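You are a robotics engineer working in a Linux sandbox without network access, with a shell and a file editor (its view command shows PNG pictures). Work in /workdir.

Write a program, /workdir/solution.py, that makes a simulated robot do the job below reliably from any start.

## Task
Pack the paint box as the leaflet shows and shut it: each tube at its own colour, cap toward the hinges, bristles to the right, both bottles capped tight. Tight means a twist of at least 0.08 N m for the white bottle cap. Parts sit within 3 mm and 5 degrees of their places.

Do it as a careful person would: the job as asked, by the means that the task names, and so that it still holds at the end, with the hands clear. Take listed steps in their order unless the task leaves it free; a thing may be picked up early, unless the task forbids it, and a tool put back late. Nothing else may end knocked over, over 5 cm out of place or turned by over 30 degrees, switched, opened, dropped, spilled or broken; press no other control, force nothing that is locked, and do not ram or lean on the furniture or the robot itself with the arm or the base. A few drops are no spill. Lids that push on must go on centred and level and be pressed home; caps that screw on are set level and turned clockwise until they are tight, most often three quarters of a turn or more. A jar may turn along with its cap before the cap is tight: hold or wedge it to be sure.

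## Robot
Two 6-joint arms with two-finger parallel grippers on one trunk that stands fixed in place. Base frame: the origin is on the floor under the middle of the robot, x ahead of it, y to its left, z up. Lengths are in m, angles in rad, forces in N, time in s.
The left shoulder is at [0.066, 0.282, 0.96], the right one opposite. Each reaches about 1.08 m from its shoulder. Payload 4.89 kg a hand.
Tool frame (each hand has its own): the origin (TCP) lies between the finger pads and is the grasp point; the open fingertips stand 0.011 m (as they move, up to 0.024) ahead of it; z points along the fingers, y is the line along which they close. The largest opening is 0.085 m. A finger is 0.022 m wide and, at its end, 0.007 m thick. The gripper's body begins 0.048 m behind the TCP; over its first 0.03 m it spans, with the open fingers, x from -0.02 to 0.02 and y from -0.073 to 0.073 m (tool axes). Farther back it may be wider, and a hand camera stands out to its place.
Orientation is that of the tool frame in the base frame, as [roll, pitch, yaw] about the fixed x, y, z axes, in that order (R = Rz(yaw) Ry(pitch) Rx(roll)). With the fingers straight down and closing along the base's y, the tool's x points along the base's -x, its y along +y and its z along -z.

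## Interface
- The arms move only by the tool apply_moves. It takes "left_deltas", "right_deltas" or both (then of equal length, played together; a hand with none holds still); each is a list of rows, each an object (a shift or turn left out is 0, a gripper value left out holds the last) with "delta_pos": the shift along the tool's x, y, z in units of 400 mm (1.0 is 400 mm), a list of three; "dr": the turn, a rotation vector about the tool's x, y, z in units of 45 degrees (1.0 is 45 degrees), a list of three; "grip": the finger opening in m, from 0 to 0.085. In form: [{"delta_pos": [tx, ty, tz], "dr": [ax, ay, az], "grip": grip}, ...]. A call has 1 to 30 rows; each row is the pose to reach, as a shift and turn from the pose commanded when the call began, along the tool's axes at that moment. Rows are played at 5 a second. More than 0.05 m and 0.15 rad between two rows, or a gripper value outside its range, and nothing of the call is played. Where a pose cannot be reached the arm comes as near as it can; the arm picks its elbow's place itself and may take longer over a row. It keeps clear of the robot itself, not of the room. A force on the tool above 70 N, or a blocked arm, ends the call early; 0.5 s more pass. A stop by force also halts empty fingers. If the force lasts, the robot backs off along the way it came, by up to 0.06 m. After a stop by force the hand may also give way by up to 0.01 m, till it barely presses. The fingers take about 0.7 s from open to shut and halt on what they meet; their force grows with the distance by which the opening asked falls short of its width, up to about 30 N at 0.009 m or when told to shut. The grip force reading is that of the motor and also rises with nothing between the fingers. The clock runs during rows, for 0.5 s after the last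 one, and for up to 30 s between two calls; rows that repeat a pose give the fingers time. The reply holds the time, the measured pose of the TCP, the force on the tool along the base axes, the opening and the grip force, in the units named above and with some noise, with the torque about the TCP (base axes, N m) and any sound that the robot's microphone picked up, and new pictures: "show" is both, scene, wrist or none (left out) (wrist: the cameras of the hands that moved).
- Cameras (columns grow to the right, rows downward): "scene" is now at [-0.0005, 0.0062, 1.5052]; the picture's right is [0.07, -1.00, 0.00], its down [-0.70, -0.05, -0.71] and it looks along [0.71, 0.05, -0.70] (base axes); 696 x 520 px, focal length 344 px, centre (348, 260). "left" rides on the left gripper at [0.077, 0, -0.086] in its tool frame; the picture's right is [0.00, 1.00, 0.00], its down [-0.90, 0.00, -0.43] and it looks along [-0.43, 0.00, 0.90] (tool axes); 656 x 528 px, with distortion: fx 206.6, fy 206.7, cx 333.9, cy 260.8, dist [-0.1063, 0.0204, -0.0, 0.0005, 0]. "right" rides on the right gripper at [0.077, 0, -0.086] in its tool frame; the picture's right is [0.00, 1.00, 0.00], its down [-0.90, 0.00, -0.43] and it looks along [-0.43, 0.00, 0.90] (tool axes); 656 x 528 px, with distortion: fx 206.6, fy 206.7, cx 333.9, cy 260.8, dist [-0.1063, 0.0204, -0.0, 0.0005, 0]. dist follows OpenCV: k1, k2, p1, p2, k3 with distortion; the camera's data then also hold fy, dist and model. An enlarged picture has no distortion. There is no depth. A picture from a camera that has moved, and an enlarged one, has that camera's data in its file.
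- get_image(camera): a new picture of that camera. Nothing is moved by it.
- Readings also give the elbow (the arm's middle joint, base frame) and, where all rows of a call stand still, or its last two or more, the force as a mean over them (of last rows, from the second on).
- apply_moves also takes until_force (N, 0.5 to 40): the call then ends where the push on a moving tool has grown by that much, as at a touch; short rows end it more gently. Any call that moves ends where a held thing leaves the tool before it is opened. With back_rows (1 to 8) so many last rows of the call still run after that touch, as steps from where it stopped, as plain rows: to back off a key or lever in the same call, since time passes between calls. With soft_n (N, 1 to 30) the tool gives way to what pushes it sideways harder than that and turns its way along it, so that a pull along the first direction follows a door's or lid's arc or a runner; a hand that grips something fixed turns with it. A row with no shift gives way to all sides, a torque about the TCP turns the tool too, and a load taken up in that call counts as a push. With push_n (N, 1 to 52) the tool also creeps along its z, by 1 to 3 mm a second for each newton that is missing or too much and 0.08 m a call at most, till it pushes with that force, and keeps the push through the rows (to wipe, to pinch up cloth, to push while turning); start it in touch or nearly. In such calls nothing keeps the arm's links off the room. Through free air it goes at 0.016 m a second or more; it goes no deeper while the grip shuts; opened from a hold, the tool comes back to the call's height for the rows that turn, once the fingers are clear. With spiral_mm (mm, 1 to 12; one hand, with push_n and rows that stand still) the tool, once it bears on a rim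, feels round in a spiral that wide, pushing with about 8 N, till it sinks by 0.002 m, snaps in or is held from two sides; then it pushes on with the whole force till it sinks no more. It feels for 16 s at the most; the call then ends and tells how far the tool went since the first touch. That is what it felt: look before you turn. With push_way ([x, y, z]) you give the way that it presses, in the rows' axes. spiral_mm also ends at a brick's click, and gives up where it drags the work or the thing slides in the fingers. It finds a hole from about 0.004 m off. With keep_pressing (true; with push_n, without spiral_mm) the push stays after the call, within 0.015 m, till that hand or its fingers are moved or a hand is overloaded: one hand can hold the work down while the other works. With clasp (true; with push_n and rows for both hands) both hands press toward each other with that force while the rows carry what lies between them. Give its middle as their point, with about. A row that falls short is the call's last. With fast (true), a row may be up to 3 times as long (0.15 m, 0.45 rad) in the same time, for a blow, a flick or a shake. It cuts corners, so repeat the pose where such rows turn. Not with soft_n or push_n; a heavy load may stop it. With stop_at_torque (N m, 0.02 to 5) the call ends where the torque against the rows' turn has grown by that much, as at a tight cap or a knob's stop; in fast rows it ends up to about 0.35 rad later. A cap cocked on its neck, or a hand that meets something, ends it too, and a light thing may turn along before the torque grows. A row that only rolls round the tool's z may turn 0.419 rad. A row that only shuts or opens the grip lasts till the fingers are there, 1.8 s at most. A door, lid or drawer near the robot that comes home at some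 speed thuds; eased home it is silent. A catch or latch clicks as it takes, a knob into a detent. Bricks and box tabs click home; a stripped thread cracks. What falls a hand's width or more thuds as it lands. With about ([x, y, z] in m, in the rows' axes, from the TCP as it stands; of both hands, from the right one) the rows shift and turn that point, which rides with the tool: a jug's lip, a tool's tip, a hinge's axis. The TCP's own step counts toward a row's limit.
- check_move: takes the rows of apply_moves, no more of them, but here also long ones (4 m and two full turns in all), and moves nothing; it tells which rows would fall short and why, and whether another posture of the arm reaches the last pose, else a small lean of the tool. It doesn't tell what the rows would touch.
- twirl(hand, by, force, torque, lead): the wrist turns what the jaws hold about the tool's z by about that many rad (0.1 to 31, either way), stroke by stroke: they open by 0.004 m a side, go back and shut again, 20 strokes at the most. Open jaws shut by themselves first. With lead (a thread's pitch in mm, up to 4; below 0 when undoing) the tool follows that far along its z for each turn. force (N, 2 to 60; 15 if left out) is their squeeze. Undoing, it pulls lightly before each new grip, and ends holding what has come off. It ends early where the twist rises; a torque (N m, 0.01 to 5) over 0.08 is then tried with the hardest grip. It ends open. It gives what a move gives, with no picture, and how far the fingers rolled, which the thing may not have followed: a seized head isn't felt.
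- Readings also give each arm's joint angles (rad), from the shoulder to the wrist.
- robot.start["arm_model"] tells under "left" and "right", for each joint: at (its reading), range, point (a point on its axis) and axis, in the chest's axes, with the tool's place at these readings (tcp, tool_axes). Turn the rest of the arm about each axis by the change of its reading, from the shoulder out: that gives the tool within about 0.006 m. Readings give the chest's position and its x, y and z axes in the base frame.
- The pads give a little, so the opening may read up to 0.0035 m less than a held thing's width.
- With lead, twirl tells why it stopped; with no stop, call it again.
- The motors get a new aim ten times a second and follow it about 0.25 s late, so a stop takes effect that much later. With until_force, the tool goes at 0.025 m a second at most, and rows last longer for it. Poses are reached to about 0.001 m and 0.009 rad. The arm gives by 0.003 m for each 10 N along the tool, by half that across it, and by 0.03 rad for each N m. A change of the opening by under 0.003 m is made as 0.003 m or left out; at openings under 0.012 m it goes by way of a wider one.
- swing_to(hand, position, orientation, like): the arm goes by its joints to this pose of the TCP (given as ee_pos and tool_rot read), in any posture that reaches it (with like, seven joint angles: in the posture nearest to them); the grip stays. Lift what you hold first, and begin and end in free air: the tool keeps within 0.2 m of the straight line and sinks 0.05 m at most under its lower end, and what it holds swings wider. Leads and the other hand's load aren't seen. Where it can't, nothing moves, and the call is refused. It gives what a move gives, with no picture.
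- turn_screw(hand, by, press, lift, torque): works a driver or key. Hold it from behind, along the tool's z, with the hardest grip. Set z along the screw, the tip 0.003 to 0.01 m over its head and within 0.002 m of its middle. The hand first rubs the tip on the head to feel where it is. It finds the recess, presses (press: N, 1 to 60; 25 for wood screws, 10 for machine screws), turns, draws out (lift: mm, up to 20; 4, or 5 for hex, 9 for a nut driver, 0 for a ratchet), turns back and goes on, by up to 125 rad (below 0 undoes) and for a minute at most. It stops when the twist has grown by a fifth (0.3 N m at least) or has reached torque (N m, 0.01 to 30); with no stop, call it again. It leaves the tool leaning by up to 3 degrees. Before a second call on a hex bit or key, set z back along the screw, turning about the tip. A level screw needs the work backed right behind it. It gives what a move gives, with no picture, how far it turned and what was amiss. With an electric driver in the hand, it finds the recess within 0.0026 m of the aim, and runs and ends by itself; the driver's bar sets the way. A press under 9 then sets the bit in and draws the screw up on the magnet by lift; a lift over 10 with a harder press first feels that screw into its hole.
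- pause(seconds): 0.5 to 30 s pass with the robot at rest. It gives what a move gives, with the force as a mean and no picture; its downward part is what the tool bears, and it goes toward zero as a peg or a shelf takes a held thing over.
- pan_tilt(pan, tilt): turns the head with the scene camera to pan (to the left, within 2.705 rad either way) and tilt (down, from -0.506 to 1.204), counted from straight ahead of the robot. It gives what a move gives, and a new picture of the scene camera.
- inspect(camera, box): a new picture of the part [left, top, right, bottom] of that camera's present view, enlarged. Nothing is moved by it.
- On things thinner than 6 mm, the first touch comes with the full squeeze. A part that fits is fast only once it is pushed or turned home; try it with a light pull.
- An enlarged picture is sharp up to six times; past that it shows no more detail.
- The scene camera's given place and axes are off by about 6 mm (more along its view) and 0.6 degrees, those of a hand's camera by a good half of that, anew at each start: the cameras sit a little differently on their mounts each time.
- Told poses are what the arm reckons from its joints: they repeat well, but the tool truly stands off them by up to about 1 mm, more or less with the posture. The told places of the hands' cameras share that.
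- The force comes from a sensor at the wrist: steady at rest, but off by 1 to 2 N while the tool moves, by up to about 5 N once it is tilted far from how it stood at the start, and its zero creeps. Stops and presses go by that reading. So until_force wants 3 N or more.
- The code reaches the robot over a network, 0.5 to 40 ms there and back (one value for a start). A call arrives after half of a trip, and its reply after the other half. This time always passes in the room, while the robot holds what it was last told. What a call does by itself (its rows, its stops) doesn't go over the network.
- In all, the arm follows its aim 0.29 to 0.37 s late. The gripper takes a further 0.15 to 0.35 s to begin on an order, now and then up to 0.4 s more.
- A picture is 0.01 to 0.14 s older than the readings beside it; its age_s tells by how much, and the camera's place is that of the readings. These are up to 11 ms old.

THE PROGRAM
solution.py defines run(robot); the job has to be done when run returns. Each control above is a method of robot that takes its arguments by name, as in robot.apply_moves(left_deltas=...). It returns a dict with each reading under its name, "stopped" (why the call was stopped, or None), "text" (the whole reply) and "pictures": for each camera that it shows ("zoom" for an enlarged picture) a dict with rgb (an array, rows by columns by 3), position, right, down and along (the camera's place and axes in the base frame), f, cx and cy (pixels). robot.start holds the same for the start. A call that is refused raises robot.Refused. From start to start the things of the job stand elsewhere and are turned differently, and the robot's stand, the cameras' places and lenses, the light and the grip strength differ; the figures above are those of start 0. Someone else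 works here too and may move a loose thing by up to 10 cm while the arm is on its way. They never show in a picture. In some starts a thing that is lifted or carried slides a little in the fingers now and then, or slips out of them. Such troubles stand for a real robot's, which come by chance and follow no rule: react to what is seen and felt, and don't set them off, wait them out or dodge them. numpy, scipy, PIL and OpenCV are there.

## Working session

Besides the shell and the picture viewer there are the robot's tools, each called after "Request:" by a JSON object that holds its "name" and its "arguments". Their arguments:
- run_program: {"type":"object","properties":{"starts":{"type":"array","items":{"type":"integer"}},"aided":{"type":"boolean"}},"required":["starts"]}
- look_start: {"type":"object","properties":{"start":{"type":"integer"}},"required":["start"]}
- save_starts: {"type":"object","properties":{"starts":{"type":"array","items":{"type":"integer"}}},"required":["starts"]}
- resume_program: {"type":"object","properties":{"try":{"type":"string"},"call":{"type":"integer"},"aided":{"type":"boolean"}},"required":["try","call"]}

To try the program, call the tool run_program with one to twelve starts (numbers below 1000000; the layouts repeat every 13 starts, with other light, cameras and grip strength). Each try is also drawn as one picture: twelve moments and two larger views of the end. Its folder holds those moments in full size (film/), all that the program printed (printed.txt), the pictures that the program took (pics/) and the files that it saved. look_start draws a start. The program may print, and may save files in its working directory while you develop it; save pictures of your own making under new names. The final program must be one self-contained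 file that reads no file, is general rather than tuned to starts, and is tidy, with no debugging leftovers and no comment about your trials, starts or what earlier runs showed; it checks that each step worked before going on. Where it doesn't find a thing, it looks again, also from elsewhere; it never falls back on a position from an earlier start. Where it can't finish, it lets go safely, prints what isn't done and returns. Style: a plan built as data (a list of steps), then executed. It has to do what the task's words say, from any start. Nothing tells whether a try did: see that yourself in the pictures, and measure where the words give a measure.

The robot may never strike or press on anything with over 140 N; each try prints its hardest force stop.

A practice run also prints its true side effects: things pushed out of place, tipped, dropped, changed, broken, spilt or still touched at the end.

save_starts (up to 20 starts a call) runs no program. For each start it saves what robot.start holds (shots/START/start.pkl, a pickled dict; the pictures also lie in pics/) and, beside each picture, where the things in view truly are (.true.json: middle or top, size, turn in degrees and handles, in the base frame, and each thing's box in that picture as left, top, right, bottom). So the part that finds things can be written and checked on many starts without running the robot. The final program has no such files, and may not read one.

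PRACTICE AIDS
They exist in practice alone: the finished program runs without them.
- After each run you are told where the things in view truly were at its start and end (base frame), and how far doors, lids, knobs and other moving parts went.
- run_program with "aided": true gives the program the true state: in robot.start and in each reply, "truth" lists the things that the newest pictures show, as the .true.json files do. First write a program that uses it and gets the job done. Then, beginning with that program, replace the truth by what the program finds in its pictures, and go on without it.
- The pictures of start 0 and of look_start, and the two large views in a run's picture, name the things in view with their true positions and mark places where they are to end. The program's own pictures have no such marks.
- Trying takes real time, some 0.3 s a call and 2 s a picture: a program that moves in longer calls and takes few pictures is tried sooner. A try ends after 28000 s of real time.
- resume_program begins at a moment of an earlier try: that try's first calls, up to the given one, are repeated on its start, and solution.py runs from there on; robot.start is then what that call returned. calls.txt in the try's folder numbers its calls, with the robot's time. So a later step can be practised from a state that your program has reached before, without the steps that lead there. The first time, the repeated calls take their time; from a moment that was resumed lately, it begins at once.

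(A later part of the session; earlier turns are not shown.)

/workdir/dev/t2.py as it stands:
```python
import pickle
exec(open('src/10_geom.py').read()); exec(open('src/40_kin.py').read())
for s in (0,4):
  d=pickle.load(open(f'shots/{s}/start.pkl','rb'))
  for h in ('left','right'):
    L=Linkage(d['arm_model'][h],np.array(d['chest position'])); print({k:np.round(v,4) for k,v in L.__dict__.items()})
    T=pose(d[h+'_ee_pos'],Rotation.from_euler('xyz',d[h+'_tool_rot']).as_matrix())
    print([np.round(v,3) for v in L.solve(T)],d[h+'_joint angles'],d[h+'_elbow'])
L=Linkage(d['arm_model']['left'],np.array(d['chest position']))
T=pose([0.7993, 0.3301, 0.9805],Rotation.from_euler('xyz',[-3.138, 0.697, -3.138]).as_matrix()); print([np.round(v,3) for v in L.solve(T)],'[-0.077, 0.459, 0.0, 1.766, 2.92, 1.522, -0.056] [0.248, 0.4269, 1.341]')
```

```bash
cd /workdir && wc -l src/*.py && cat dev/build.sh dev/res.sh dev/upto.sh && cat dev/hooks.py && cat tmp/t2.py
```

```text
   160 src/10_geom.py
    90 src/20_hand.py
   158 src/25_shapes.py
   272 src/30_vision.py
   158 src/35_search.py
    40 src/40_kin.py
   143 src/50_arm.py
   220 src/55_scene.py
   220 src/60_plan.py
   154 src/70_skills.py
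   234 src/72_handling.py
   165 src/75_closing.py
    38 src/80_plan.py
  2052 total
cd /workdir; cat src/*.py dev/hooks.py "$@" > solution.py; python -c "import ast;ast.parse(open('/workdir/solution.py').read())"
# res.sh run step [extra files]: build a solution that resumes at a step; prints the call number
cd /workdir; r=$(ls -d runs/*$1 | tail -1); n=$2; shift; shift
python - <<P > tmp/res.py
import base64,pickle,sys
b=open('$r/s%02d.pkl'%$n,'rb').read(); print('import base64\nRESUME = pickle.loads(base64.b64decode(%r))'%base64.b64encode(b)); print('$r call',pickle.loads(b)['call'],file=sys.stderr)
P
sh dev/build.sh tmp/res.py "$@"
# upto.sh N : an extra file that keeps only the first N steps of the (resumed) plan
echo "_plan1 = plan
def plan(scene): return _plan1(scene)[:$1]" > /workdir/tmp/upto.py


# ================= dev hooks
import pickle, time, sys, traceback
np.set_printoptions(precision=1, suppress=True, linewidth=200)
LOG = open('log.txt', 'w'); COUNT = [0, 0]; RIG = []
def log(*a):
    print('%5.0f/%d' % (RIG[0].state['time'] if RIG else 0, COUNT[1]), *a, file=LOG, flush=True)
def show(T): return np.r_[T[:3, 3] * 1000, Rotation.from_matrix(T[:3, :3]).as_euler('xyz', degrees=True)].round(1)
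def dev(T): s = six_of(T); return np.r_[s[:3] * 1000, s[3:] / DEG].round(1)
def tell(h):
    y, l = yaw_and_lean(h.tool); return '%s%s(%.2f,%.2f) y%.0f l%.0f/%.0f o%.0f c%.1f' % (h.arm.name[0], '^' * h.station.airborne, *h.tool[:2, 3], y / DEG, *(l / DEG), (h.opening - h.grip.width) / MM, h.cost)
def wrap(cls, name, after=None, before=None):
    old = getattr(cls, name, None)
    if old is None: return
    def new(self, *a, **k):
        memo = before(self, *a, **k) if before else None
        r = old(self, *a, **k)
        if after: after(self, r, memo, *a, **k)
        return r
    setattr(cls, name, new)
def _call(self, r, m, control, **k):
    COUNT[1] += 1
    if not RIG: RIG.append(self)
    extra = [l for l in r['text'].split('\n') if l and not l.startswith(('left', 'right', 'time', 'chest', 'head', 'hardest press', 'stops so far'))]
    if extra and control != 'inspect': log('   >', control, ' | '.join(extra).replace('; the commanded pose now lies on the row\'s line, as far along as the tool got', '').replace('the force on the tool changed by as much as was asked', 'touch')[:200])
wrap(Rig, 'call', _call)
TRUTH = []
def vs_truth(part):
    c = [np.array(a['centre']) for a in TRUTH if a['name'].split()[-1] == part.name.split()[-1]]
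    if not c or part.pose is None: return ''
    return 'err %s' % min(((part.pose[:3, 3] - p) * 1000 for p in c), key=np.linalg.norm).round(1)
def camera_pose(picture):
    return pose(picture['position'], Rotation.from_matrix(np.stack([picture['right'], picture['down'], picture['along']], axis=1)).as_matrix())
def _look(self, v, m, *a, **k):
    COUNT[0] += 1; v.n = COUNT[0]; TRUTH[:] = self.rig.state.get('truth') or []
    pickle.dump(dict(jpg=cv2.imencode('.jpg', v.rgb, [1, 97])[1], f=v.f, cx=v.centre[0] + .5, cy=v.centre[1] + .5, tool=v.tool, mount=self.mount, width=self.width, arm=self.name, other=(self.other.pose, self.other.width), truth=list(TRUTH), in_hand=self.in_hand, held=self.held and PK[0].scene.parts.index(self.held),
                     scene=dict(bench=PK[0].scene.bench, box=PK[0].scene.box, lid=PK[0].scene.lid, grey=PK[0].scene.grey, poses=[p.pose for p in PK[0].scene.parts])), open('v%03d.pkl' % v.n, 'wb'))
wrap(Arm, 'look', _look)
PK = []
wrap(Packer, '__init__', lambda self, *a: PK.append(self))
wrap(Route, 'holds', lambda self, r, t0: log('route', self.part.name, '%.0fs' % (time.process_time() - t0), ' | '.join(tell(h) for h in r or [])), lambda self: time.process_time())
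GR = []
wrap(Scene, 'grade', lambda self, r, m, *a: GR.append(round(r * 100)))
SU = []; _support = support
def support(*a): r = _support(*a); SU.append(round(r * 100)); return r
wrap(Scene, 'settled', lambda self, r, m, views, part, T: log('  settled v%d' % COUNT[0], part.name, GR[-3:], dev(inv(T) @ r[1])))
wrap(Watcher, 'sight', lambda self, r, m, arm, part, *a: TRUTH and log('   ', vs_truth(part)))
wrap(Arm, 'press', lambda self, r, m, T, f: log('  press', (self.pose - T)[:3, 3] * 1000, self.read('force'), self.read('wrist_torque')))
wrap(Scene, 'find_near', lambda self, r, m, views, part, *a: log('  find_near v%d' % COUNT[0], part.name, sorted(GR[-20:])[-4:], part.pose is not None and show(part.pose), vs_truth(part)))
wrap(Scene, 'find_parts', lambda self, r, old, *a: log('  found v%d' % COUNT[0], *[(p.name, p.pose is not None and show(p.pose)[:3].round().tolist()) for p in old] if len(old) < 6 else ['missing', [p.name for p in old if p.pose is None]]), lambda self, *a: [p for p in self.parts if p.pose is None])
wrap(Scene, 'refit_box', lambda self, r, old, *a: log('  box v%d' % COUNT[0], r, dev(inv(old) @ self.box)), lambda self, *a: self.box)
wrap(Watcher, 'check_load', lambda self, r, old, arm, *a: log('  load v%d' % COUNT[0], SU[-2:], np.r_[(arm.in_hand - old)[:3, 3] * 1000, dev(arm.in_hand @ inv(old))[3:]], vs_truth(arm.held)), lambda self, arm, *a: arm.in_hand)
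wrap(Arm, 'jaws', lambda self, r, m, o: log('  jaws %.1f -> %.1f' % (o / MM, self.width / MM), self.read('gripper_force'), self.read('force')))
wrap(Arm, 'feel', lambda self, r, m, T, *a, **k: log('  feel %.1f' % (r * 1000), (self.pose - T)[:3, 3] * 1000, self.read('force')))
wrap(Handler, 'is_seated', lambda self, r, m, part, seat: part.pose is not None and not any(a.held for a in self.rig.arms) and self.scene.in_box(part.pose) and log('seated', part.name, r, GR[-1:], show(inv(seat.pose) @ inv(self.scene.box) @ part.pose), vs_truth(part)))
wrap(Packer, 'slide_box', lambda self, r, m, boxes: log('  slid', show(inv(self.scene.bench) @ self.scene.box)))
wrap(Route, 'drag', lambda self, r, m: log('  drag', r and (r[0].name, show(r[1]), r[2] * 1000)))
wrap(Arm, 'play', lambda self, r, m, poses, *a, **k: not self.held and self.width > .055 and self.read('gripper_force') > 12 and log('  play', self.width, self.read('force'), self.read('wrist_torque'), show(inv(PK[0].scene.bench) @ PK[0].scene.box)[[0, 1, 5]]))
_ti = Trouble.__init__
def _trouble(self, *a): _ti(self, *a); log('TROUBLE', *a, GR[-2:], SU[-2:])
Trouble.__init__ = _trouble
def snapshot(pk, i):
    S = pk.scene
    pickle.dump(dict(step=i, call=COUNT[1], bench=S.bench, box=S.box, lid=S.lid, grey=S.grey, poses=[p.pose for p in S.parts], arms=[(a.aim, a.mount, a.held and S.parts.index(a.held), a.in_hand, a.held_width) for a in pk.rig.arms],
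                     state={k: v for k, v in pk.rig.state.items() if k != 'pictures'}, lenses={k: {**v, 'rgb': v['rgb'].shape} for k, v in pk.rig.lenses.items()}), open('s%02d.pkl' % i, 'wb'))
RESUME = None
_plan0 = plan
def plan(scene):
    def logged(i, words, action):
        def f(pk, *a):
            snapshot(pk, i); log('== step', i, words); return action(pk, *a)
        return f
    steps = [(w, logged(i, w, act), *a) for i, (w, act, *a) in enumerate(_plan0(scene))]
    return steps[RESUME['step']:] if RESUME else steps
_pinit = Packer.__init__
def _resumed(self, robot):
    if RESUME:
        class R:
            start = {**RESUME['state'], 'pictures': {k: {**v, 'rgb': np.zeros(v['rgb'], np.uint8)} for k, v in RESUME['lenses'].items()}}
            def __getattr__(s, n): return getattr(robot, n)
        _pinit(self, R()); S = self.scene; COUNT[1] = RESUME['call']
        S.bench, S.box, S.lid, S.grey = (RESUME[k] for k in ('bench', 'box', 'lid', 'grey'))
        for p, T in zip(S.parts, RESUME['poses']): p.pose = T
        for a, (aim, mount, held, in_hand, w) in zip(self.rig.arms, RESUME['arms']):
            a.aim, a.mount, a.held, a.in_hand, a.held_width = aim, mount, None if held is None else S.parts[held], in_hand, w
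    else: _pinit(self, robot)
Packer.__init__ = _resumed
__name__='x'; exec(open('dev/t34.py').read())
pk=snap('022_start37',19); S=pk.scene; _,_,b,seat=plan(S)[19]
h=route(pk,b,seat.stations(S.box)); print((inv(S.box)@h[-1].part_pose)[:3,3]*1000)
b.pose=S.laid(BRUSH,pose((.78,-.3316,.7563))@turn('z',np.pi)); h=route(pk,b,seat.stations(S.box)); print((inv(S.box)@h[-1].part_pose)[:3,3]*1000)
pk=snap('022_start26',18); S=pk.scene; _,_,b,seat=plan(S)[18]
for d in (0,5,8,10,12):
  b.pose=S.laid(BRUSH,pose((.7161-d*MM,.0265,.7563))@turn('z',-94.5*DEG)); print((inv(S.box)@b.pose)[:3,3]*1000); route(pk,b,seat.stations(S.box)); t=time.time(); r=Route(S,pk.rig.arms,b).drag(); print(r and (r[0].name,show(r[1]),r[2]*1000),time.time()-t)
pk=snap('022_start37',2); S=pk.scene
for step in plan(S)[2:10]:
      h=route(pk,step[2],step[3].stations(S.box)); step[2].pose=S.box@step[3].pose
t=S.tubes['crimson']; route(pk,t,plan(S)[6][3].stations(S.box))
```

```bash
cd /workdir && cat src/60_plan.py
```

```text
# ---------------------------------------------------------------------------------- choosing grips and ways

HOVER = 0.045
REGRASP = 6.0
PARKING = {'left': tool_pose((0.50, 0.30, 1.06), -35 * DEG, (-14 * DEG, -20 * DEG)),
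           'right': tool_pose((0.48, -0.38, 1.06), 50 * DEG, (19 * DEG, -16 * DEG))}


class Station:
    """A pose at which a part is taken up, put down, or passed from hand to hand in the air."""

    def __init__(self, T, cost=0.0, final=False, airborne=False, most_lean=62 * DEG):
        self.pose, self.cost, self.final, self.airborne, self.most_lean = T, cost, final, airborne, most_lean


class Hold:
    """An arm that has a part by a grip at a station, with the opening at which its fingers come and go."""

    def __init__(self, arm, grip, station, tool, opening, cost):
        self.arm, self.grip, self.station, self.tool, self.opening, self.cost = arm, grip, station, tool, opening, cost
        self.part_pose = tool @ inv(grip.pose)

    def backed(self, distance=HOVER):
        """The tool drawn back from the part, as nearly upward as its fingers allow."""
        y = self.tool[:3, 1]
        away = -self.tool[:3, 2] if self.station.airborne else unit(UP - y * y[2])
        return shift(*away * distance) @ self.tool


def links_line(arm, tool):
    joints = arm.linkage.solve(tool)[2]
    return np.vstack([np.linspace(a, b, count) for a, b, count in zip(joints, joints[1:], (14, 5, 2, 5, 2))])


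def links_room(arm, tool, things, other_tool):
    """The room round the forearm and wrist, to the bench, the box and the other arm."""
    line = links_line(arm, tool)
    apart = np.linalg.norm(line[:, None] - links_line(arm.other, other_tool), axis=2).min()
    return min([apart - 0.07] + [shape.clearance(apply(inv(T), line), 0.08) for shape, T in things[:3]]) - 0.05


def hand_room(tool, opening, things, limit=0.02):
    return room(hand_shape(round(opening / MM * 2) / 2), tool, things, limit)


class Route:
    """The search for the cheapest chain of holds that brings a part to one of its goals."""

    def __init__(self, scene, arms, part, goals=()):
        self.scene, self.arms, self.part, self.goals = scene, arms, part, list(goals)
        self.things, self.grips = scene.things(part), list(part.kind.grips)
        self.holder = next((arm for arm in arms if arm.held is part), None)
        if self.holder:
            self.grips.append(Grip(inv(self.holder.in_hand), self.holder.held_width, 0.0))
        self.rough, self.hold = functools.lru_cache(None)(self.rough), functools.lru_cache(None)(self.hold)

    def rough(self, station):
        """All tool poses for a station, by twin and grip, and what they cost each arm by reach and lean alone."""
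        tools = station.pose @ np.array(self.part.kind.twins)[:, None] @ np.array([grip.pose for grip in self.grips])
        lean = np.arccos(np.clip(-tools[..., 2, 2], -1, 1))
        cost = (lean / (40 * DEG)) ** 2 + 0.3 * (1 + tools[..., 0, 0]) + [grip.cost for grip in self.grips]
        spare = np.array([np.min([arm.spare(T) for T in (tools, shift(z=HOVER) @ tools)], axis=0)
                          for arm in self.arms])
        cost = cost + np.maximum(0, 1.2 - spare / 0.04) ** 2
        return tools, np.where((spare > 0.008) & (lean < station.most_lean), cost, np.inf)

    def hold(self, station, arm, grip, taking):
        """The best hold at a station that keeps clear of everything, or None."""
        tools, costs = self.rough(station)
        width = self.grips[grip].width
        for twin in np.argsort(costs[arm, :, grip])[:np.isfinite(costs[arm, :, grip]).sum()]:
            tool = tools[twin, grip]
            if links_room(self.arms[arm], tool, self.things, PARKING[self.arms[arm].other.name]) < 0.004:
                continue
            for play, cost in ((12, 0.0), (7, 0.4), (4, 1.0), (2.8, 2.0)) if taking else ((6, 0.0), (2.8, 0.2)):
                opening = min(width + play * MM, OPEN)
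                left = hand_room(tool, opening, self.things, 3 * MM)
                cost += costs[arm, twin, grip] + max(0, 1 - left / (2.5 * MM)) + 2 * self.part.failures(tool)
                hold = Hold(self.arms[arm], self.grips[grip], station, tool, opening, cost)
                if left > 0.3 * MM and hand_room(hold.backed(), opening, self.things, 3 * MM) > 1 * MM:
                    return hold
        return None

    def free_spots(self, avoid=()):
        """Level places with room round them, for each way that the part can lie and face."""
        kind, bench = self.part.kind, self.scene.bench
        spots = [(x, y, 0 if abs(y) < 0.16 else TABLE_TOP - MAT_TOP) for x in np.arange(-0.36, 0.4, 0.06)
                 for y in (-0.215, -0.125, -0.06, 0.02)]
        others = self.things[1:] + [(FIXTURES, bench)] + list(avoid)
        middle = (self.part.pose[:3, 3] + self.goals[0].pose[:3, 3]) / 2 if self.goals else self.part.pose[:3, 3]
        wish = np.r_[0.68, middle[1]]
        spots.sort(key=lambda spot: np.linalg.norm(apply(bench, spot)[:2] - wish) + 0.03 * (spot[2] < 0))
        for resting, fold in kind.lies:
            rolls, size = 4.0 * (kind.round and fold == 1), np.ptp(apply(resting, kind.shape.corners), axis=0)
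            if size[:2].min() < 0.4 * size[2]:
                continue
            for yaw in np.arange(0, 360 / fold, 45) if fold else [0]:
                poses = (bench @ shift(*spot) @ turn('z', yaw * DEG) @ resting for spot in spots)
                free = (T for T in poses if self.level_under(T) and room(kind.shape, T, others, 0.024) > 0.022)
                yield from (Station(T, REGRASP + rolls + 0.1 * rank) for rank, T in enumerate(itertools.islice(free, 0, 5, 2)))

    def level_under(self, T):
        """Whether the part lies wholly on the mat or wholly on the table."""
        corners, scene = apply(T, self.part.shape.corners), self.scene
        if corners[:, 2].min() > MAT_TOP - 4 * MM:
            return scene.within(scene.bench, corners, (0.42, 0.152)).all()
        return scene.within(scene.bench, corners, (0.58, 0.25)).all() and not scene.within(scene.bench, corners, (0.432, 0.162)).any()

    def drag(self):
        """A way to draw the part with shut fingertips to where it has more room: an arm, its pose and the shift."""
        part, scene, middle = self.part, self.scene, self.part.pose[:3, 3]
        others = self.things[1:] + [(FIXTURES, scene.bench), (BACKDROP, scene.bench)]
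        if part.corners()[:, 2].min() < MAT_TOP - 4 * MM:
            others.append((MAT.shape, scene.bench))
        top = np.r_[middle[:2], part.corners()[:, 2].max()]
        now, steps = room(part.shape, part.pose, others), []
        for step in np.vstack([ring(2, 0, length, sides=12) for length in (0.03, 0.06, 0.09)]):
            rooms = [room(part.shape, shift(*step * share) @ part.pose, others) for share in (0.1, 0.3, 0.6, 1)]
            if min(rooms) > min(now - 0.5 * MM, 2 * MM) and self.level_under(shift(*step) @ part.pose):
                steps.append((rooms[-1] - 0.15 * np.linalg.norm(step) - 0.4 * max(0.0, middle[0] + step[0] - 0.9), step))
        leans = [np.zeros(2)] + [lean[:2] for size in (20, 40, 55) for lean in ring(2, 0, size * DEG, sides=8)]
        for (_, step), lean in itertools.product(sorted(steps, key=lambda pair: -pair[0])[:6], leans):
            for ahead, yaw, arm in itertools.product((-3, 0, 3, 5.5) if not lean.any() else (-2,), (0, 45, -45, 90, -90), self.arms):
                tool = tool_pose((0, 0, 0), yaw * DEG, lean)
                corners = apply(tool, hand_shape(0).corners)
                lowest = corners[corners[:, 2] < corners[:, 2].min() + 0.5 * MM].mean(0)
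                tool = shift(*top + unit(step) * ahead * MM - lowest) @ tool
                if all(arm.spare(T) > 0.012 and links_room(arm, T, self.things, PARKING[arm.other.name]) > 0.004
                       and hand_room(T, 0, self.things, 3 * MM) > 1.5 * MM for T in (tool, shift(*step) @ tool, shift(z=HOVER) @ tool)):
                    return arm, tool, step
        return None

    def passing_places(self):
        between = self.scene.bench @ shift(0, -0.19, 0.21)
        for (resting, _), yaw, tilt in itertools.product(self.part.kind.lies, range(0, 360, 90), (-45, 45)):
            T = between @ turn('y', tilt * DEG) @ turn('z', yaw * DEG) @ pose(axes=resting[:3, :3])
            yield Station(T, 1.5 * REGRASP, airborne=True)

    def apart(self, giving, taking):
        """Whether two hands can have the part at once."""
        return (giving.arm is not taking.arm and links_room(giving.arm, giving.tool, [], taking.tool) > 0.01
                and all(hand_room(giving.tool, giving.opening, [(hand_shape(round(taking.opening / MM)), T)]) > 0.01
                        for T in (taking.tool, taking.backed())))

    def search(self, stations):
        """A* over holds. Clearances are worked out only for the links that come to the front of the queue."""
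        to_goal = np.min([self.rough(goal)[1].min(1) + goal.cost for goal in self.goals], axis=0)
        rest = np.minimum(to_goal, REGRASP + 1)
        queue, order, done = [], itertools.count(), set()

        def offer(spent, guess, chain, link):
            heapq.heappush(queue, (spent + guess, next(order), spent, chain, link))

        def take(spent, chain, station):
            costs = self.rough(station)[1].min(1)[:, :len(self.part.kind.grips)]
            for arm, grip in np.argwhere(np.isfinite(costs)).tolist():
                offer(spent, costs[arm, grip] + rest[arm, grip], chain, (station, arm, grip, True))

        def bring(spent, chain, arm, grip):
            for station in stations:
                cost = self.rough(station)[1][arm, :, grip].min() + station.cost
                if np.isfinite(cost):
                    offer(spent, cost + (not station.final), chain, (station, arm, grip, False))

        if self.holder:
            bring(0.0, [], self.arms.index(self.holder), len(self.grips) - 1)
        else:
            take(0.0, [], Station(self.part.pose))
        while queue and self.hold.cache_info().misses < 2500:
            _, _, spent, chain, link = heapq.heappop(queue)
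            station, arm, grip, taking = link
            key = (arm, grip) if taking else (station, arm, grip) if station.airborne else station
            hold = None if key in done else self.hold(*link)
            if hold is None:
                continue
            if not chain or chain[-1] is not hold:
                if taking and station.airborne and not self.apart(chain[-1], hold):
                    continue
                spent += hold.cost + station.cost * (not taking)
                offer(spent, rest[arm, grip] if taking else not station.final, chain + [hold], link)
            elif station.final:
                return chain
            else:
                done.add(key)
                bring(spent, chain, arm, grip) if taking else take(spent, chain, station)
        return None

    def to_free_spot(self):
        self.goals = [Station(shift(z=drop) @ spot.pose, spot.cost + 500 * drop, final=True)
                      for spot in self.free_spots() for drop in (0, 4 * MM, 12 * MM)]
        return self.search(self.goals) if self.goals else None

    def holds(self):
        """The chain of holds, straight to a goal if that can be done, else by way of other stations."""
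        return self.goals and (self.search(self.goals) or self.search([*self.goals, *self.free_spots(), *self.passing_places()]))


def clear_way(arm, goal, things, opening):
    """Poses that lead the hand and its load round everything to a goal."""
    def left(T):
        load = room(arm.held.shape, T @ arm.in_hand, things) if arm.held else 1.0
        return min(load, hand_room(T, opening, things), links_room(arm, T, things, arm.other.aim) + 0.008)

    def stood_off(T, height, back):
        toward = unit(arm.linkage.base[:2] - T[:2, 3])
        return shift(*toward * back, max(0.0, height - T[2, 3])) @ T

    start = arm.aim
    wanted = min(0.012, left(start) - 1 * MM, left(goal) - 1 * MM)
    top = max(start[2, 3], goal[2, 3])
    ways = [[]] + [[stood_off(start, height, a), stood_off(goal, height, b)] for height in (top, 0.87, 0.93, 1.0, 1.07)
                   if height >= top for a, b in itertools.product((0.0, 0.08, 0.2), repeat=2)]
    ways.sort(key=lambda way: np.linalg.norm(np.diff([T[:3, 3] for T in (start, *way, goal)], axis=0), axis=1).sum())
    for way in ways:
        poses = arm.path(*way, goal, step=0.02, swing=0.15)
        if arm.spare(np.array(poses)).min() > min(0.004, arm.spare(start) - 1 * MM) and all(left(T) > wanted for T in poses):
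            return [*way, goal]
    raise Trouble(f'no clear way for the {arm.name} arm')
```

```bash
cd /workdir && cat src/70_skills.py src/72_handling.py
```

```text
# ---------------------------------------------------------------------------------- looking

# Rounds of places from which the left and the right hand look over the table: x, y, z and lean in degrees.
LOOKOUTS = [(((0.82, 0.33, 1.06, 10), (0.78, 0.10, 1.06, 10)), ((0.78, -0.12, 1.06, 10), (0.82, -0.38, 1.06, 10))),
            (((0.62, 0.33, 1.03, 0), (0.58, 0.08, 1.03, 0)), ((0.58, -0.10, 1.03, 0), (0.62, -0.38, 1.03, 0))),
            (((0.93, 0.38, 1.06, 15), (0.90, 0.12, 1.08, 15)), ((0.90, -0.14, 1.08, 15), (0.93, -0.42, 1.06, 15)))]


class Watcher:
    """The robot at the bench: it moves its hands about and keeps track of where things are."""

    def __init__(self, robot):
        self.rig, self.scene = Rig(robot), Scene()

    def way(self, arm, goal, opening=None):
        if self.scene.bench is None:
            return [shift(z=max(0.0, goal[2, 3] - arm.aim[2, 3])) @ arm.aim, goal]
        return clear_way(arm, goal, self.scene.things(arm.held) + [arm.other.hand()], max(arm.width, opening or 0))

    def go(self, arm, goal, opening=None):
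        arm.move(*self.way(arm, goal, opening), grip=opening)
        if arm.held:
            arm.held.pose = arm.pose @ arm.in_hand

    def park(self, arm):
        if max(gap(arm.aim, PARKING[arm.name])) > 0.02:
            self.go(arm, PARKING[arm.name], None if arm.held else arm.width)
        if not arm.held and arm.width < OPEN - 5 * MM:
            arm.jaws(OPEN)

    def travel(self, arm, goal, opening=None):
        """Bring a hand to a pose by a clear way, after getting the other one out of the way if it is empty."""
        if not arm.other.held:
            self.park(arm.other)
        self.go(arm, goal, opening)

    def reachable(self, arm, poses, opening):
        """Those of the poses at which a hand has room, with the other one parked."""
        things = self.scene.things() if self.scene.bench is not None else []
        return [T for T in poses if arm.spare(T) > 0.006 and hand_room(T, opening, things) > 0.008
                and links_room(arm, T, things, PARKING[arm.other.name]) > 0.006]

    def overview(self, arm, lookouts):
        """Pictures of this arm's half of the table."""
        views = []
        places = [tool_pose((x, y, z), lean=(0, -lean * DEG)) for x, y, z, lean in lookouts[self.rig.arms.index(arm)]]
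        for T in self.reachable(arm, places, OPEN):
            self.travel(arm, T, OPEN)
            x, y = T[:2, 3]
            views.append(arm.look(np.array([(x - 0.22, y - 0.25, MAT_TOP), (x - 0.22, y + 0.25, MAT_TOP), (x + 0.32, y, MAT_TOP)])))
        return views

    def survey(self):
        """Find the bench, the box and the parts, and how each camera sits on its hand."""
        scene, sights = self.scene, []
        for arm in self.rig.arms:
            views = self.overview(arm, LOOKOUTS[0])
            pads = arm.look(apply(arm.pose, pad_shape(round(arm.width / MM, 1)).corners), 0.006)
            pads.screens = []
            sights.append((arm, views, pads))
        everything = [view for _, views, _ in sights for view in views]
        scene.find_box(everything)
        for arm, views, pads in sights:
            arm.mount = calibrate(views, pads, scene.box)
        scene.find_bench(everything)
        if not scene.refit_box(everything):
            raise Trouble('the box is not clearly seen')
        scene.refit_lid(everything)
        if abs(heading(inv(scene.bench) @ scene.box)) > 90 * DEG:
            everything += [view for arm in self.rig.arms[::-1] for view in self.overview(arm, LOOKOUTS[1])]
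        scene.find_parts(everything)

    def look_round(self, lookouts=LOOKOUTS[0]):
        """Look over the whole table again for the box and for the parts that are missing."""
        for arm in self.rig.arms:
            if arm.held:
                self.park(arm)
        views = [view for arm in self.rig.arms if not arm.held for view in self.overview(arm, lookouts)]
        if not self.scene.refit_box(views):
            self.scene.find_box(views)
        self.scene.find_parts(views)

    def look_about(self, place):
        """Pictures of a piece of the table from up to three sides."""
        arm = max(self.rig.arms, key=lambda arm: arm.spare(tool_pose((*place[:2], 0.9))))
        foot, views = np.r_[np.clip(place[0], 0.6, 1.05), place[1], MAT_TOP], []
        for yaw in (-55, 0, 55):
            poses = [pose(foot) @ turn('z', yaw * DEG) @ tool_pose((-back, 0, height), lean=(0, -back * 2))
                     for height in (0.15, 0.2, 0.29) for back in (0, 0.05, 0.12)]
            for T in self.reachable(arm, poses, OPEN)[:1]:
                self.travel(arm, T, OPEN)
                views.append(arm.look(foot + ring(2, 0, 0.15, sides=8)))
        return views

    def look_for(self, part):
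        """Seek a part close round where it was last, and then all over the table, each time from elsewhere."""
        if part.last_seen is not None and part.searches % 3 == 0:
            views = self.look_about(part.last_seen[:3, 3])
            if views:
                self.scene.refit_box(views)
                self.scene.find_near(views, part, part.last_seen[:3, 3])
        if part.pose is None:
            self.scene.mirages += [(part.kind, part.last_seen)] * (part.last_seen is not None)
            self.look_round(LOOKOUTS[part.searches % 3])
        part.searches += 1

    def sight(self, arm, part, hover, opening):
        """Look at a part from beside a hover pose and from that pose; it is lost unless it is about where it was."""
        views = []
        aside = [shift(z=up) @ hover @ shift(y=side) for up, far in ((0.02, 0.06), (0.05, 0.06), (0.06, 0.02), (0, 0.03))
                 for side in sorted((far, -far), key=lambda side: gap(arm.aim, hover @ shift(y=side))[0])]
        for T in self.reachable(arm, aside, opening)[:1] + [hover]:
            self.travel(arm, T, opening)
            views.append(arm.look(part.corners(), 0.012))
        if self.scene.in_box(part.pose):
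            self.scene.refit_box(views)
        mark, T = self.scene.settled(views, part, part.pose)
        if mark < SEEN:
            part.lose()
            raise Trouble(f'the {part.name} is not where it was')
        part.pose, part.searches = T, 0

    def side_view(self, arm, target):
        """The other hand's picture of a load over its target, with that camera's place set right by the box."""
        scene = self.scene
        view = arm.other.look(np.vstack([arm.held.corners(), apply(scene.box, BOX.shape.corners)]))
        seen = fit([view.among(scene.case()[1:] + scene.loose())], BOX.shape, scene.box, FLAT, 5 * MM)
        view.camera = shift(*(target - seen @ inv(scene.box) @ target)[:3, 3]) @ view.camera
        return view

    def check_load(self, arm, views):
        """Find from pictures how a part now sits in the fingers."""
        part, pads = arm.held, arm.pose @ shift(z=tip_ahead(arm.width) - 4 * MM)
        views = self.scene.clear_views(views, part)

        def best_of(T, spans, doubt):
            T = likeliest(views, part.shape, T, pads, spans)
            T = likeliest(views, part.shape, T, pads, np.divide(spans, 6))
            T = fit(views, part.shape, T, doubt, 1.5 * MM, pads[:3, :3])
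            return support(views, part.shape, T), T

        kept = best_of(part.pose, [2 * MM, 0, 0, 0, 0, 0], GRIPPED)
        others = [best_of(part.pose, [9 * MM, 0, 9 * MM, 0, 18 * DEG, 0], SLID)]
        if max(kept[0], others[0][0]) < 1.25 * SEEN:
            others.append(best_of(part.pose, [20 * MM, 0, 14 * MM, 0, 60 * DEG, 0], SLID))
        if part.kind is BAR:
            others += [best_of(kept[1] @ shift(x * MM), [4 * MM, 0, 0, 0, 0, 0], GRIPPED) for x in (-24, -16, -8, 8, 16, 24)]
        slid = max(others, key=lambda pair: pair[0])
        mark, T = kept if kept[0] > 0.88 * slid[0] else slid
        if mark < SEEN:
            raise Trouble(f'the {part.name} is not seen in the fingers')
        part.pose, arm.in_hand = T, inv(arm.pose) @ T


# ---------------------------------------------------------------------------------- taking and putting

TUBE_SQUEEZES = np.array([1.2, 1.7, 2.2, 2.8, 3.4, 4.0]) * MM
WIGGLE = [(x * size * MM, y * size * MM) for size in (1.4, 2.8) for x, y in ((0, 1), (0, -1), (1, 0), (-1, 0))]


class Seat:
    """A part's place in the box (in mm), how deep it is let in there, and the offsets at which it may be let go."""

    def __init__(self, place, depth, resting=LEVEL, releases=((0, 0, 0.3),), askew=4 * DEG):
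        self.pose, self.depth, self.askew = shift(*np.array(place) * MM) @ resting, depth * MM, askew
        self.releases = np.array(releases) * MM

    def stations(self, box):
        return [Station(box @ shift(*offset) @ self.pose, np.abs(offset) @ (1000, 1000, 400), final=True)
                for offset in self.releases]

    def takes(self, box, kind, T):
        """Whether a thing at this pose sits in the seat."""
        seated = box @ self.pose
        if kind.round:
            askew = np.arccos(np.clip(seated[:3, 2] @ T[:3, 2], -1, 1))
        else:
            trust = np.where(np.arange(3) == kind.axis, 0.5, 1.0)
            askew = min(np.linalg.norm(six_of(inv(seated @ twin) @ T)[3:] * trust) for twin in kind.twins)
        return gap(seated, T)[0] < 2.4 * MM and askew < self.askew


class Handler(Watcher):
    """The robot at the bench, as it moves parts."""

    def close_on(self, part, hold):
        """Close the fingers on a part; tells whether they have it. A tube gets no more squeeze than can just be felt."""
        arm = hold.arm
        if part.kind is not TUBE:
            arm.jaws(hold.grip.width - 9 * MM)
            return -3 * MM < arm.width - hold.grip.width < 2.5 * MM
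        points = apply(inv(hold.tool) @ part.pose, part.shape.points)
        width = np.ptp(points[(np.abs(points[:, 0]) < PAD[0][0] * MM) & (points[:, 2] < tip_ahead(hold.grip.width)), 1])
        for squeeze in TUBE_SQUEEZES:
            arm.jaws(width - squeeze)
            if arm.squeeze > 2.2:
                return True
            arm.jaws(hold.opening)
        return False

    def grasp(self, part, hold):
        """Feel down round a part and take hold of it."""
        arm = hold.arm
        arm.steer(hold.backed(0.028), 0.7 * MM)
        if arm.feel(hold.tool, 5) > 2 * MM:
            arm.move(hold.backed())
            raise Trouble(f'the fingers met something on their way to the {part.name}')
        if not self.close_on(part, hold):
            self.release(hold)
            raise Trouble(f'the fingers did not close on the {part.name}')
        arm.held, arm.held_width, arm.mishaps = part, arm.width, 0
        arm.in_hand = hold.grip.centred(inv(arm.pose) @ part.pose)
        if part.kind is BAR:
            # The bar rolls till two sides lie on the pads, and the opening tells which two those are.
            roll = turn('x', np.arctan2(arm.in_hand[1, 2], arm.in_hand[1, 1]))
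            arm.in_hand = arm.in_hand @ roll @ (LEVEL if arm.width < 13 * MM else ROLLED)

    def release(self, hold):
        arm = hold.arm
        arm.jaws(hold.opening)
        arm.held, hold.tool = None, arm.aim
        arm.move(hold.backed())

    def take(self, part, hold):
        """Close a hand on a part, unless a close look shows that it needs another grip; tells whether it did."""
        thought = part.pose
        self.sight(hold.arm, part, hold.backed(), hold.opening)
        seen = min((part.pose @ twin for twin in part.kind.twins), key=lambda T: gap(T, thought)[1])
        off, askew = gap(thought, seen)
        part.pose, hold.tool = seen, seen @ inv(thought) @ hold.tool
        if off > 8 * MM or askew > 8 * DEG or hand_room(hold.tool, hold.opening, self.scene.things(part)) < -0.3 * MM:
            return False
        self.grasp(part, hold)
        return True

    def hand_over(self, part, giving, taking):
        self.travel(giving.arm, giving.tool)
        if self.take(part, taking):
            self.release(giving)
            self.park(giving.arm)
        giving.arm.in_hand = inv(giving.arm.pose) @ part.pose

    def set_down(self, part, hold):
        arm = hold.arm
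        self.travel(arm, shift(z=HOVER) @ hold.tool)
        arm.feel(shift(z=-2 * MM) @ hold.tool, step=0.002)
        part.pose = self.scene.squared(part.kind, hold.part_pose)
        self.release(hold)

    def line_up(self, part, hold, height):
        """Look at the load and the box, and bring the load over its place; tells whether it sat as was thought."""
        arm, scene = hold.arm, self.scene
        seated, part.pose = inv(scene.box) @ hold.part_pose, arm.pose @ arm.in_hand
        view = arm.look(np.vstack([part.corners(), part.corners(hold.part_pose)]), 0.012)
        if not scene.refit_box([view]):
            self.look_round()
            return False
        hold.part_pose, part.pose = scene.box @ seated, arm.pose @ arm.in_hand
        self.check_load(arm, [view, self.side_view(arm, hold.part_pose)])
        tool = hold.part_pose @ inv(arm.in_hand)
        off, askew = gap(tool, hold.tool)
        if off > 3 * MM or askew > 3 * DEG:
            return False
        hold.tool = tool
        arm.steer(shift(z=height) @ tool, 0.25 * MM if arm.aim[2, 3] < tool[2, 3] + height + 3 * MM else 1)
        return True

    def work_in(self, hold):
        """Press a load lightly on the rim that has stopped it, and shift it about; tells whether it sank in."""
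        arm = hold.arm
        for offset in WIGGLE:
            aside, height = self.scene.box[:3, :2] @ offset, arm.pose[2, 3]
            arm.press(shift(*aside) @ hold.tool, 5)
            if arm.pose[2, 3] < height - 1.2 * MM:
                tool = shift(*aside * 0.5) @ hold.tool
                arm.move(shift(z=max(0.0, arm.pose[2, 3] - tool[2, 3])) @ tool)
                if arm.pose[2, 3] < tool[2, 3] + 1 * MM or arm.feel(tool, 6, 0.0015) < 2 * MM:
                    return True
        return False

    def insert(self, part, hold, seat):
        """Let a part into its place, let go of it and see how it sits."""
        arm, scene, entry = hold.arm, self.scene, seat.depth + 3 * MM
        self.travel(arm, shift(z=HOVER) @ hold.tool)
        if not (self.line_up(part, hold, entry) and self.line_up(part, hold, entry)):
            return
        if arm.feel(hold.tool, step=0.0015) > 2 * MM and not self.work_in(hold):
            arm.move(shift(z=HOVER) @ hold.tool)
            raise Trouble(f'the {part.name} did not go in')
        self.release(hold)
        part.pose = scene.box @ seat.pose
        view = arm.look(part.corners(), 0.015)
        scene.refit_box([view])
        views = scene.clear_views([view], part)
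        part.pose = scene.nearby(views, part, part.pose, RESTING)
        if scene.grade(views, part, part.pose) < SEEN or not seat.takes(scene.box, part.kind, part.pose):
            self.sight(arm, part, hold.backed(), hold.opening)

    def drag(self, part, arm, tool, step):
        """Set the shut fingertips lightly on a part and draw it along."""
        thought = part.pose
        self.sight(arm, part, shift(z=HOVER) @ tool, 0)
        if gap(thought, part.pose)[0] < 5 * MM:
            arm.move(shift(z=0.012) @ tool)
            arm.feel(shift(z=-0.015) @ tool, 3, 0.002)
            arm.press(shift(*step) @ tool, 3)
            arm.move(shift(z=HOVER) @ arm.aim)
            part.pose = shift(*step) @ part.pose
            part.lose()

    def advance(self, part, goals, seat=None):
        """Make the next move that brings a part nearer to one of its goals."""
        if self.holder(part) and self.holder(part).mishaps > 1:
            return self.give_up(part)
        route = Route(self.scene, self.rig.arms, part, goals)
        holds = route.holds()
        if not holds:
            drag = part.searches and not self.holder(part) and route.drag()
            if drag:
                return self.drag(part, *drag)
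            self.give_up(part)
            raise Trouble(f'there is no way to move the {part.name}')
        hold = holds[0]
        part.tried.append(hold.tool)
        if hold.arm.held is not part:
            if self.take(part, hold):
                hold.arm.move(shift(z=HOVER) @ hold.arm.aim)
        elif hold.station.airborne:
            self.hand_over(part, *holds[:2])
        elif hold.station.final and seat:
            self.insert(part, hold, seat)
        else:
            self.set_down(part, hold)
        part.tried.pop()

    def give_up(self, part):
        """Put a part down wherever there is room, if a hand has it, and forget where it is."""
        for arm in self.rig.arms:
            if arm.held is part:
                route = Route(self.scene, [arm], part)
                holds = route.to_free_spot()
                if holds:
                    self.set_down(part, holds[0])
        if not self.holder(part):
            part.lose()

    def holder(self, part):
        return next((arm for arm in self.rig.arms if arm.held is part), None)

    def recover(self, trouble):
        """After a mishap, find out what the hands still hold, and lift those that are close to things."""
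        print(trouble)
        self.rig.call('pause', seconds=1)
        for arm in self.rig.arms:
            arm.mishaps += 1
            if arm.held and (arm.width < arm.held_width - 2.2 * MM or arm.squeeze < 1.0):
                part, arm.held = arm.held, None
                if not self.holder(part):
                    part.pose = arm.pose @ arm.in_hand
                    part.lose()
            if self.scene.bench is not None and hand_room(arm.pose, arm.width, self.scene.things(arm.held)) < 0.008:
                arm.play(arm.path(shift(z=HOVER) @ arm.aim))

    def persist(self, done, attempt, tries, failure):
        """Make attempts until something is done, recovering from each mishap."""
        for _ in range(tries):
            if done():
                return
            try:
                attempt()
            except Trouble as trouble:
                self.recover(trouble)
        if not done():
            raise Trouble(failure)

    def is_seated(self, part, seat):
        return part.pose is not None and not self.holder(part) and seat.takes(self.scene.box, part.kind, part.pose)

    def pack(self, part, seat):
        def attempt():
            if part.pose is None:
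                self.look_for(part)
            else:
                self.advance(part, seat.stations(self.scene.box), seat)

        self.persist(lambda: self.is_seated(part, seat), attempt, 24, f'the {part.name} is not in its place')
```

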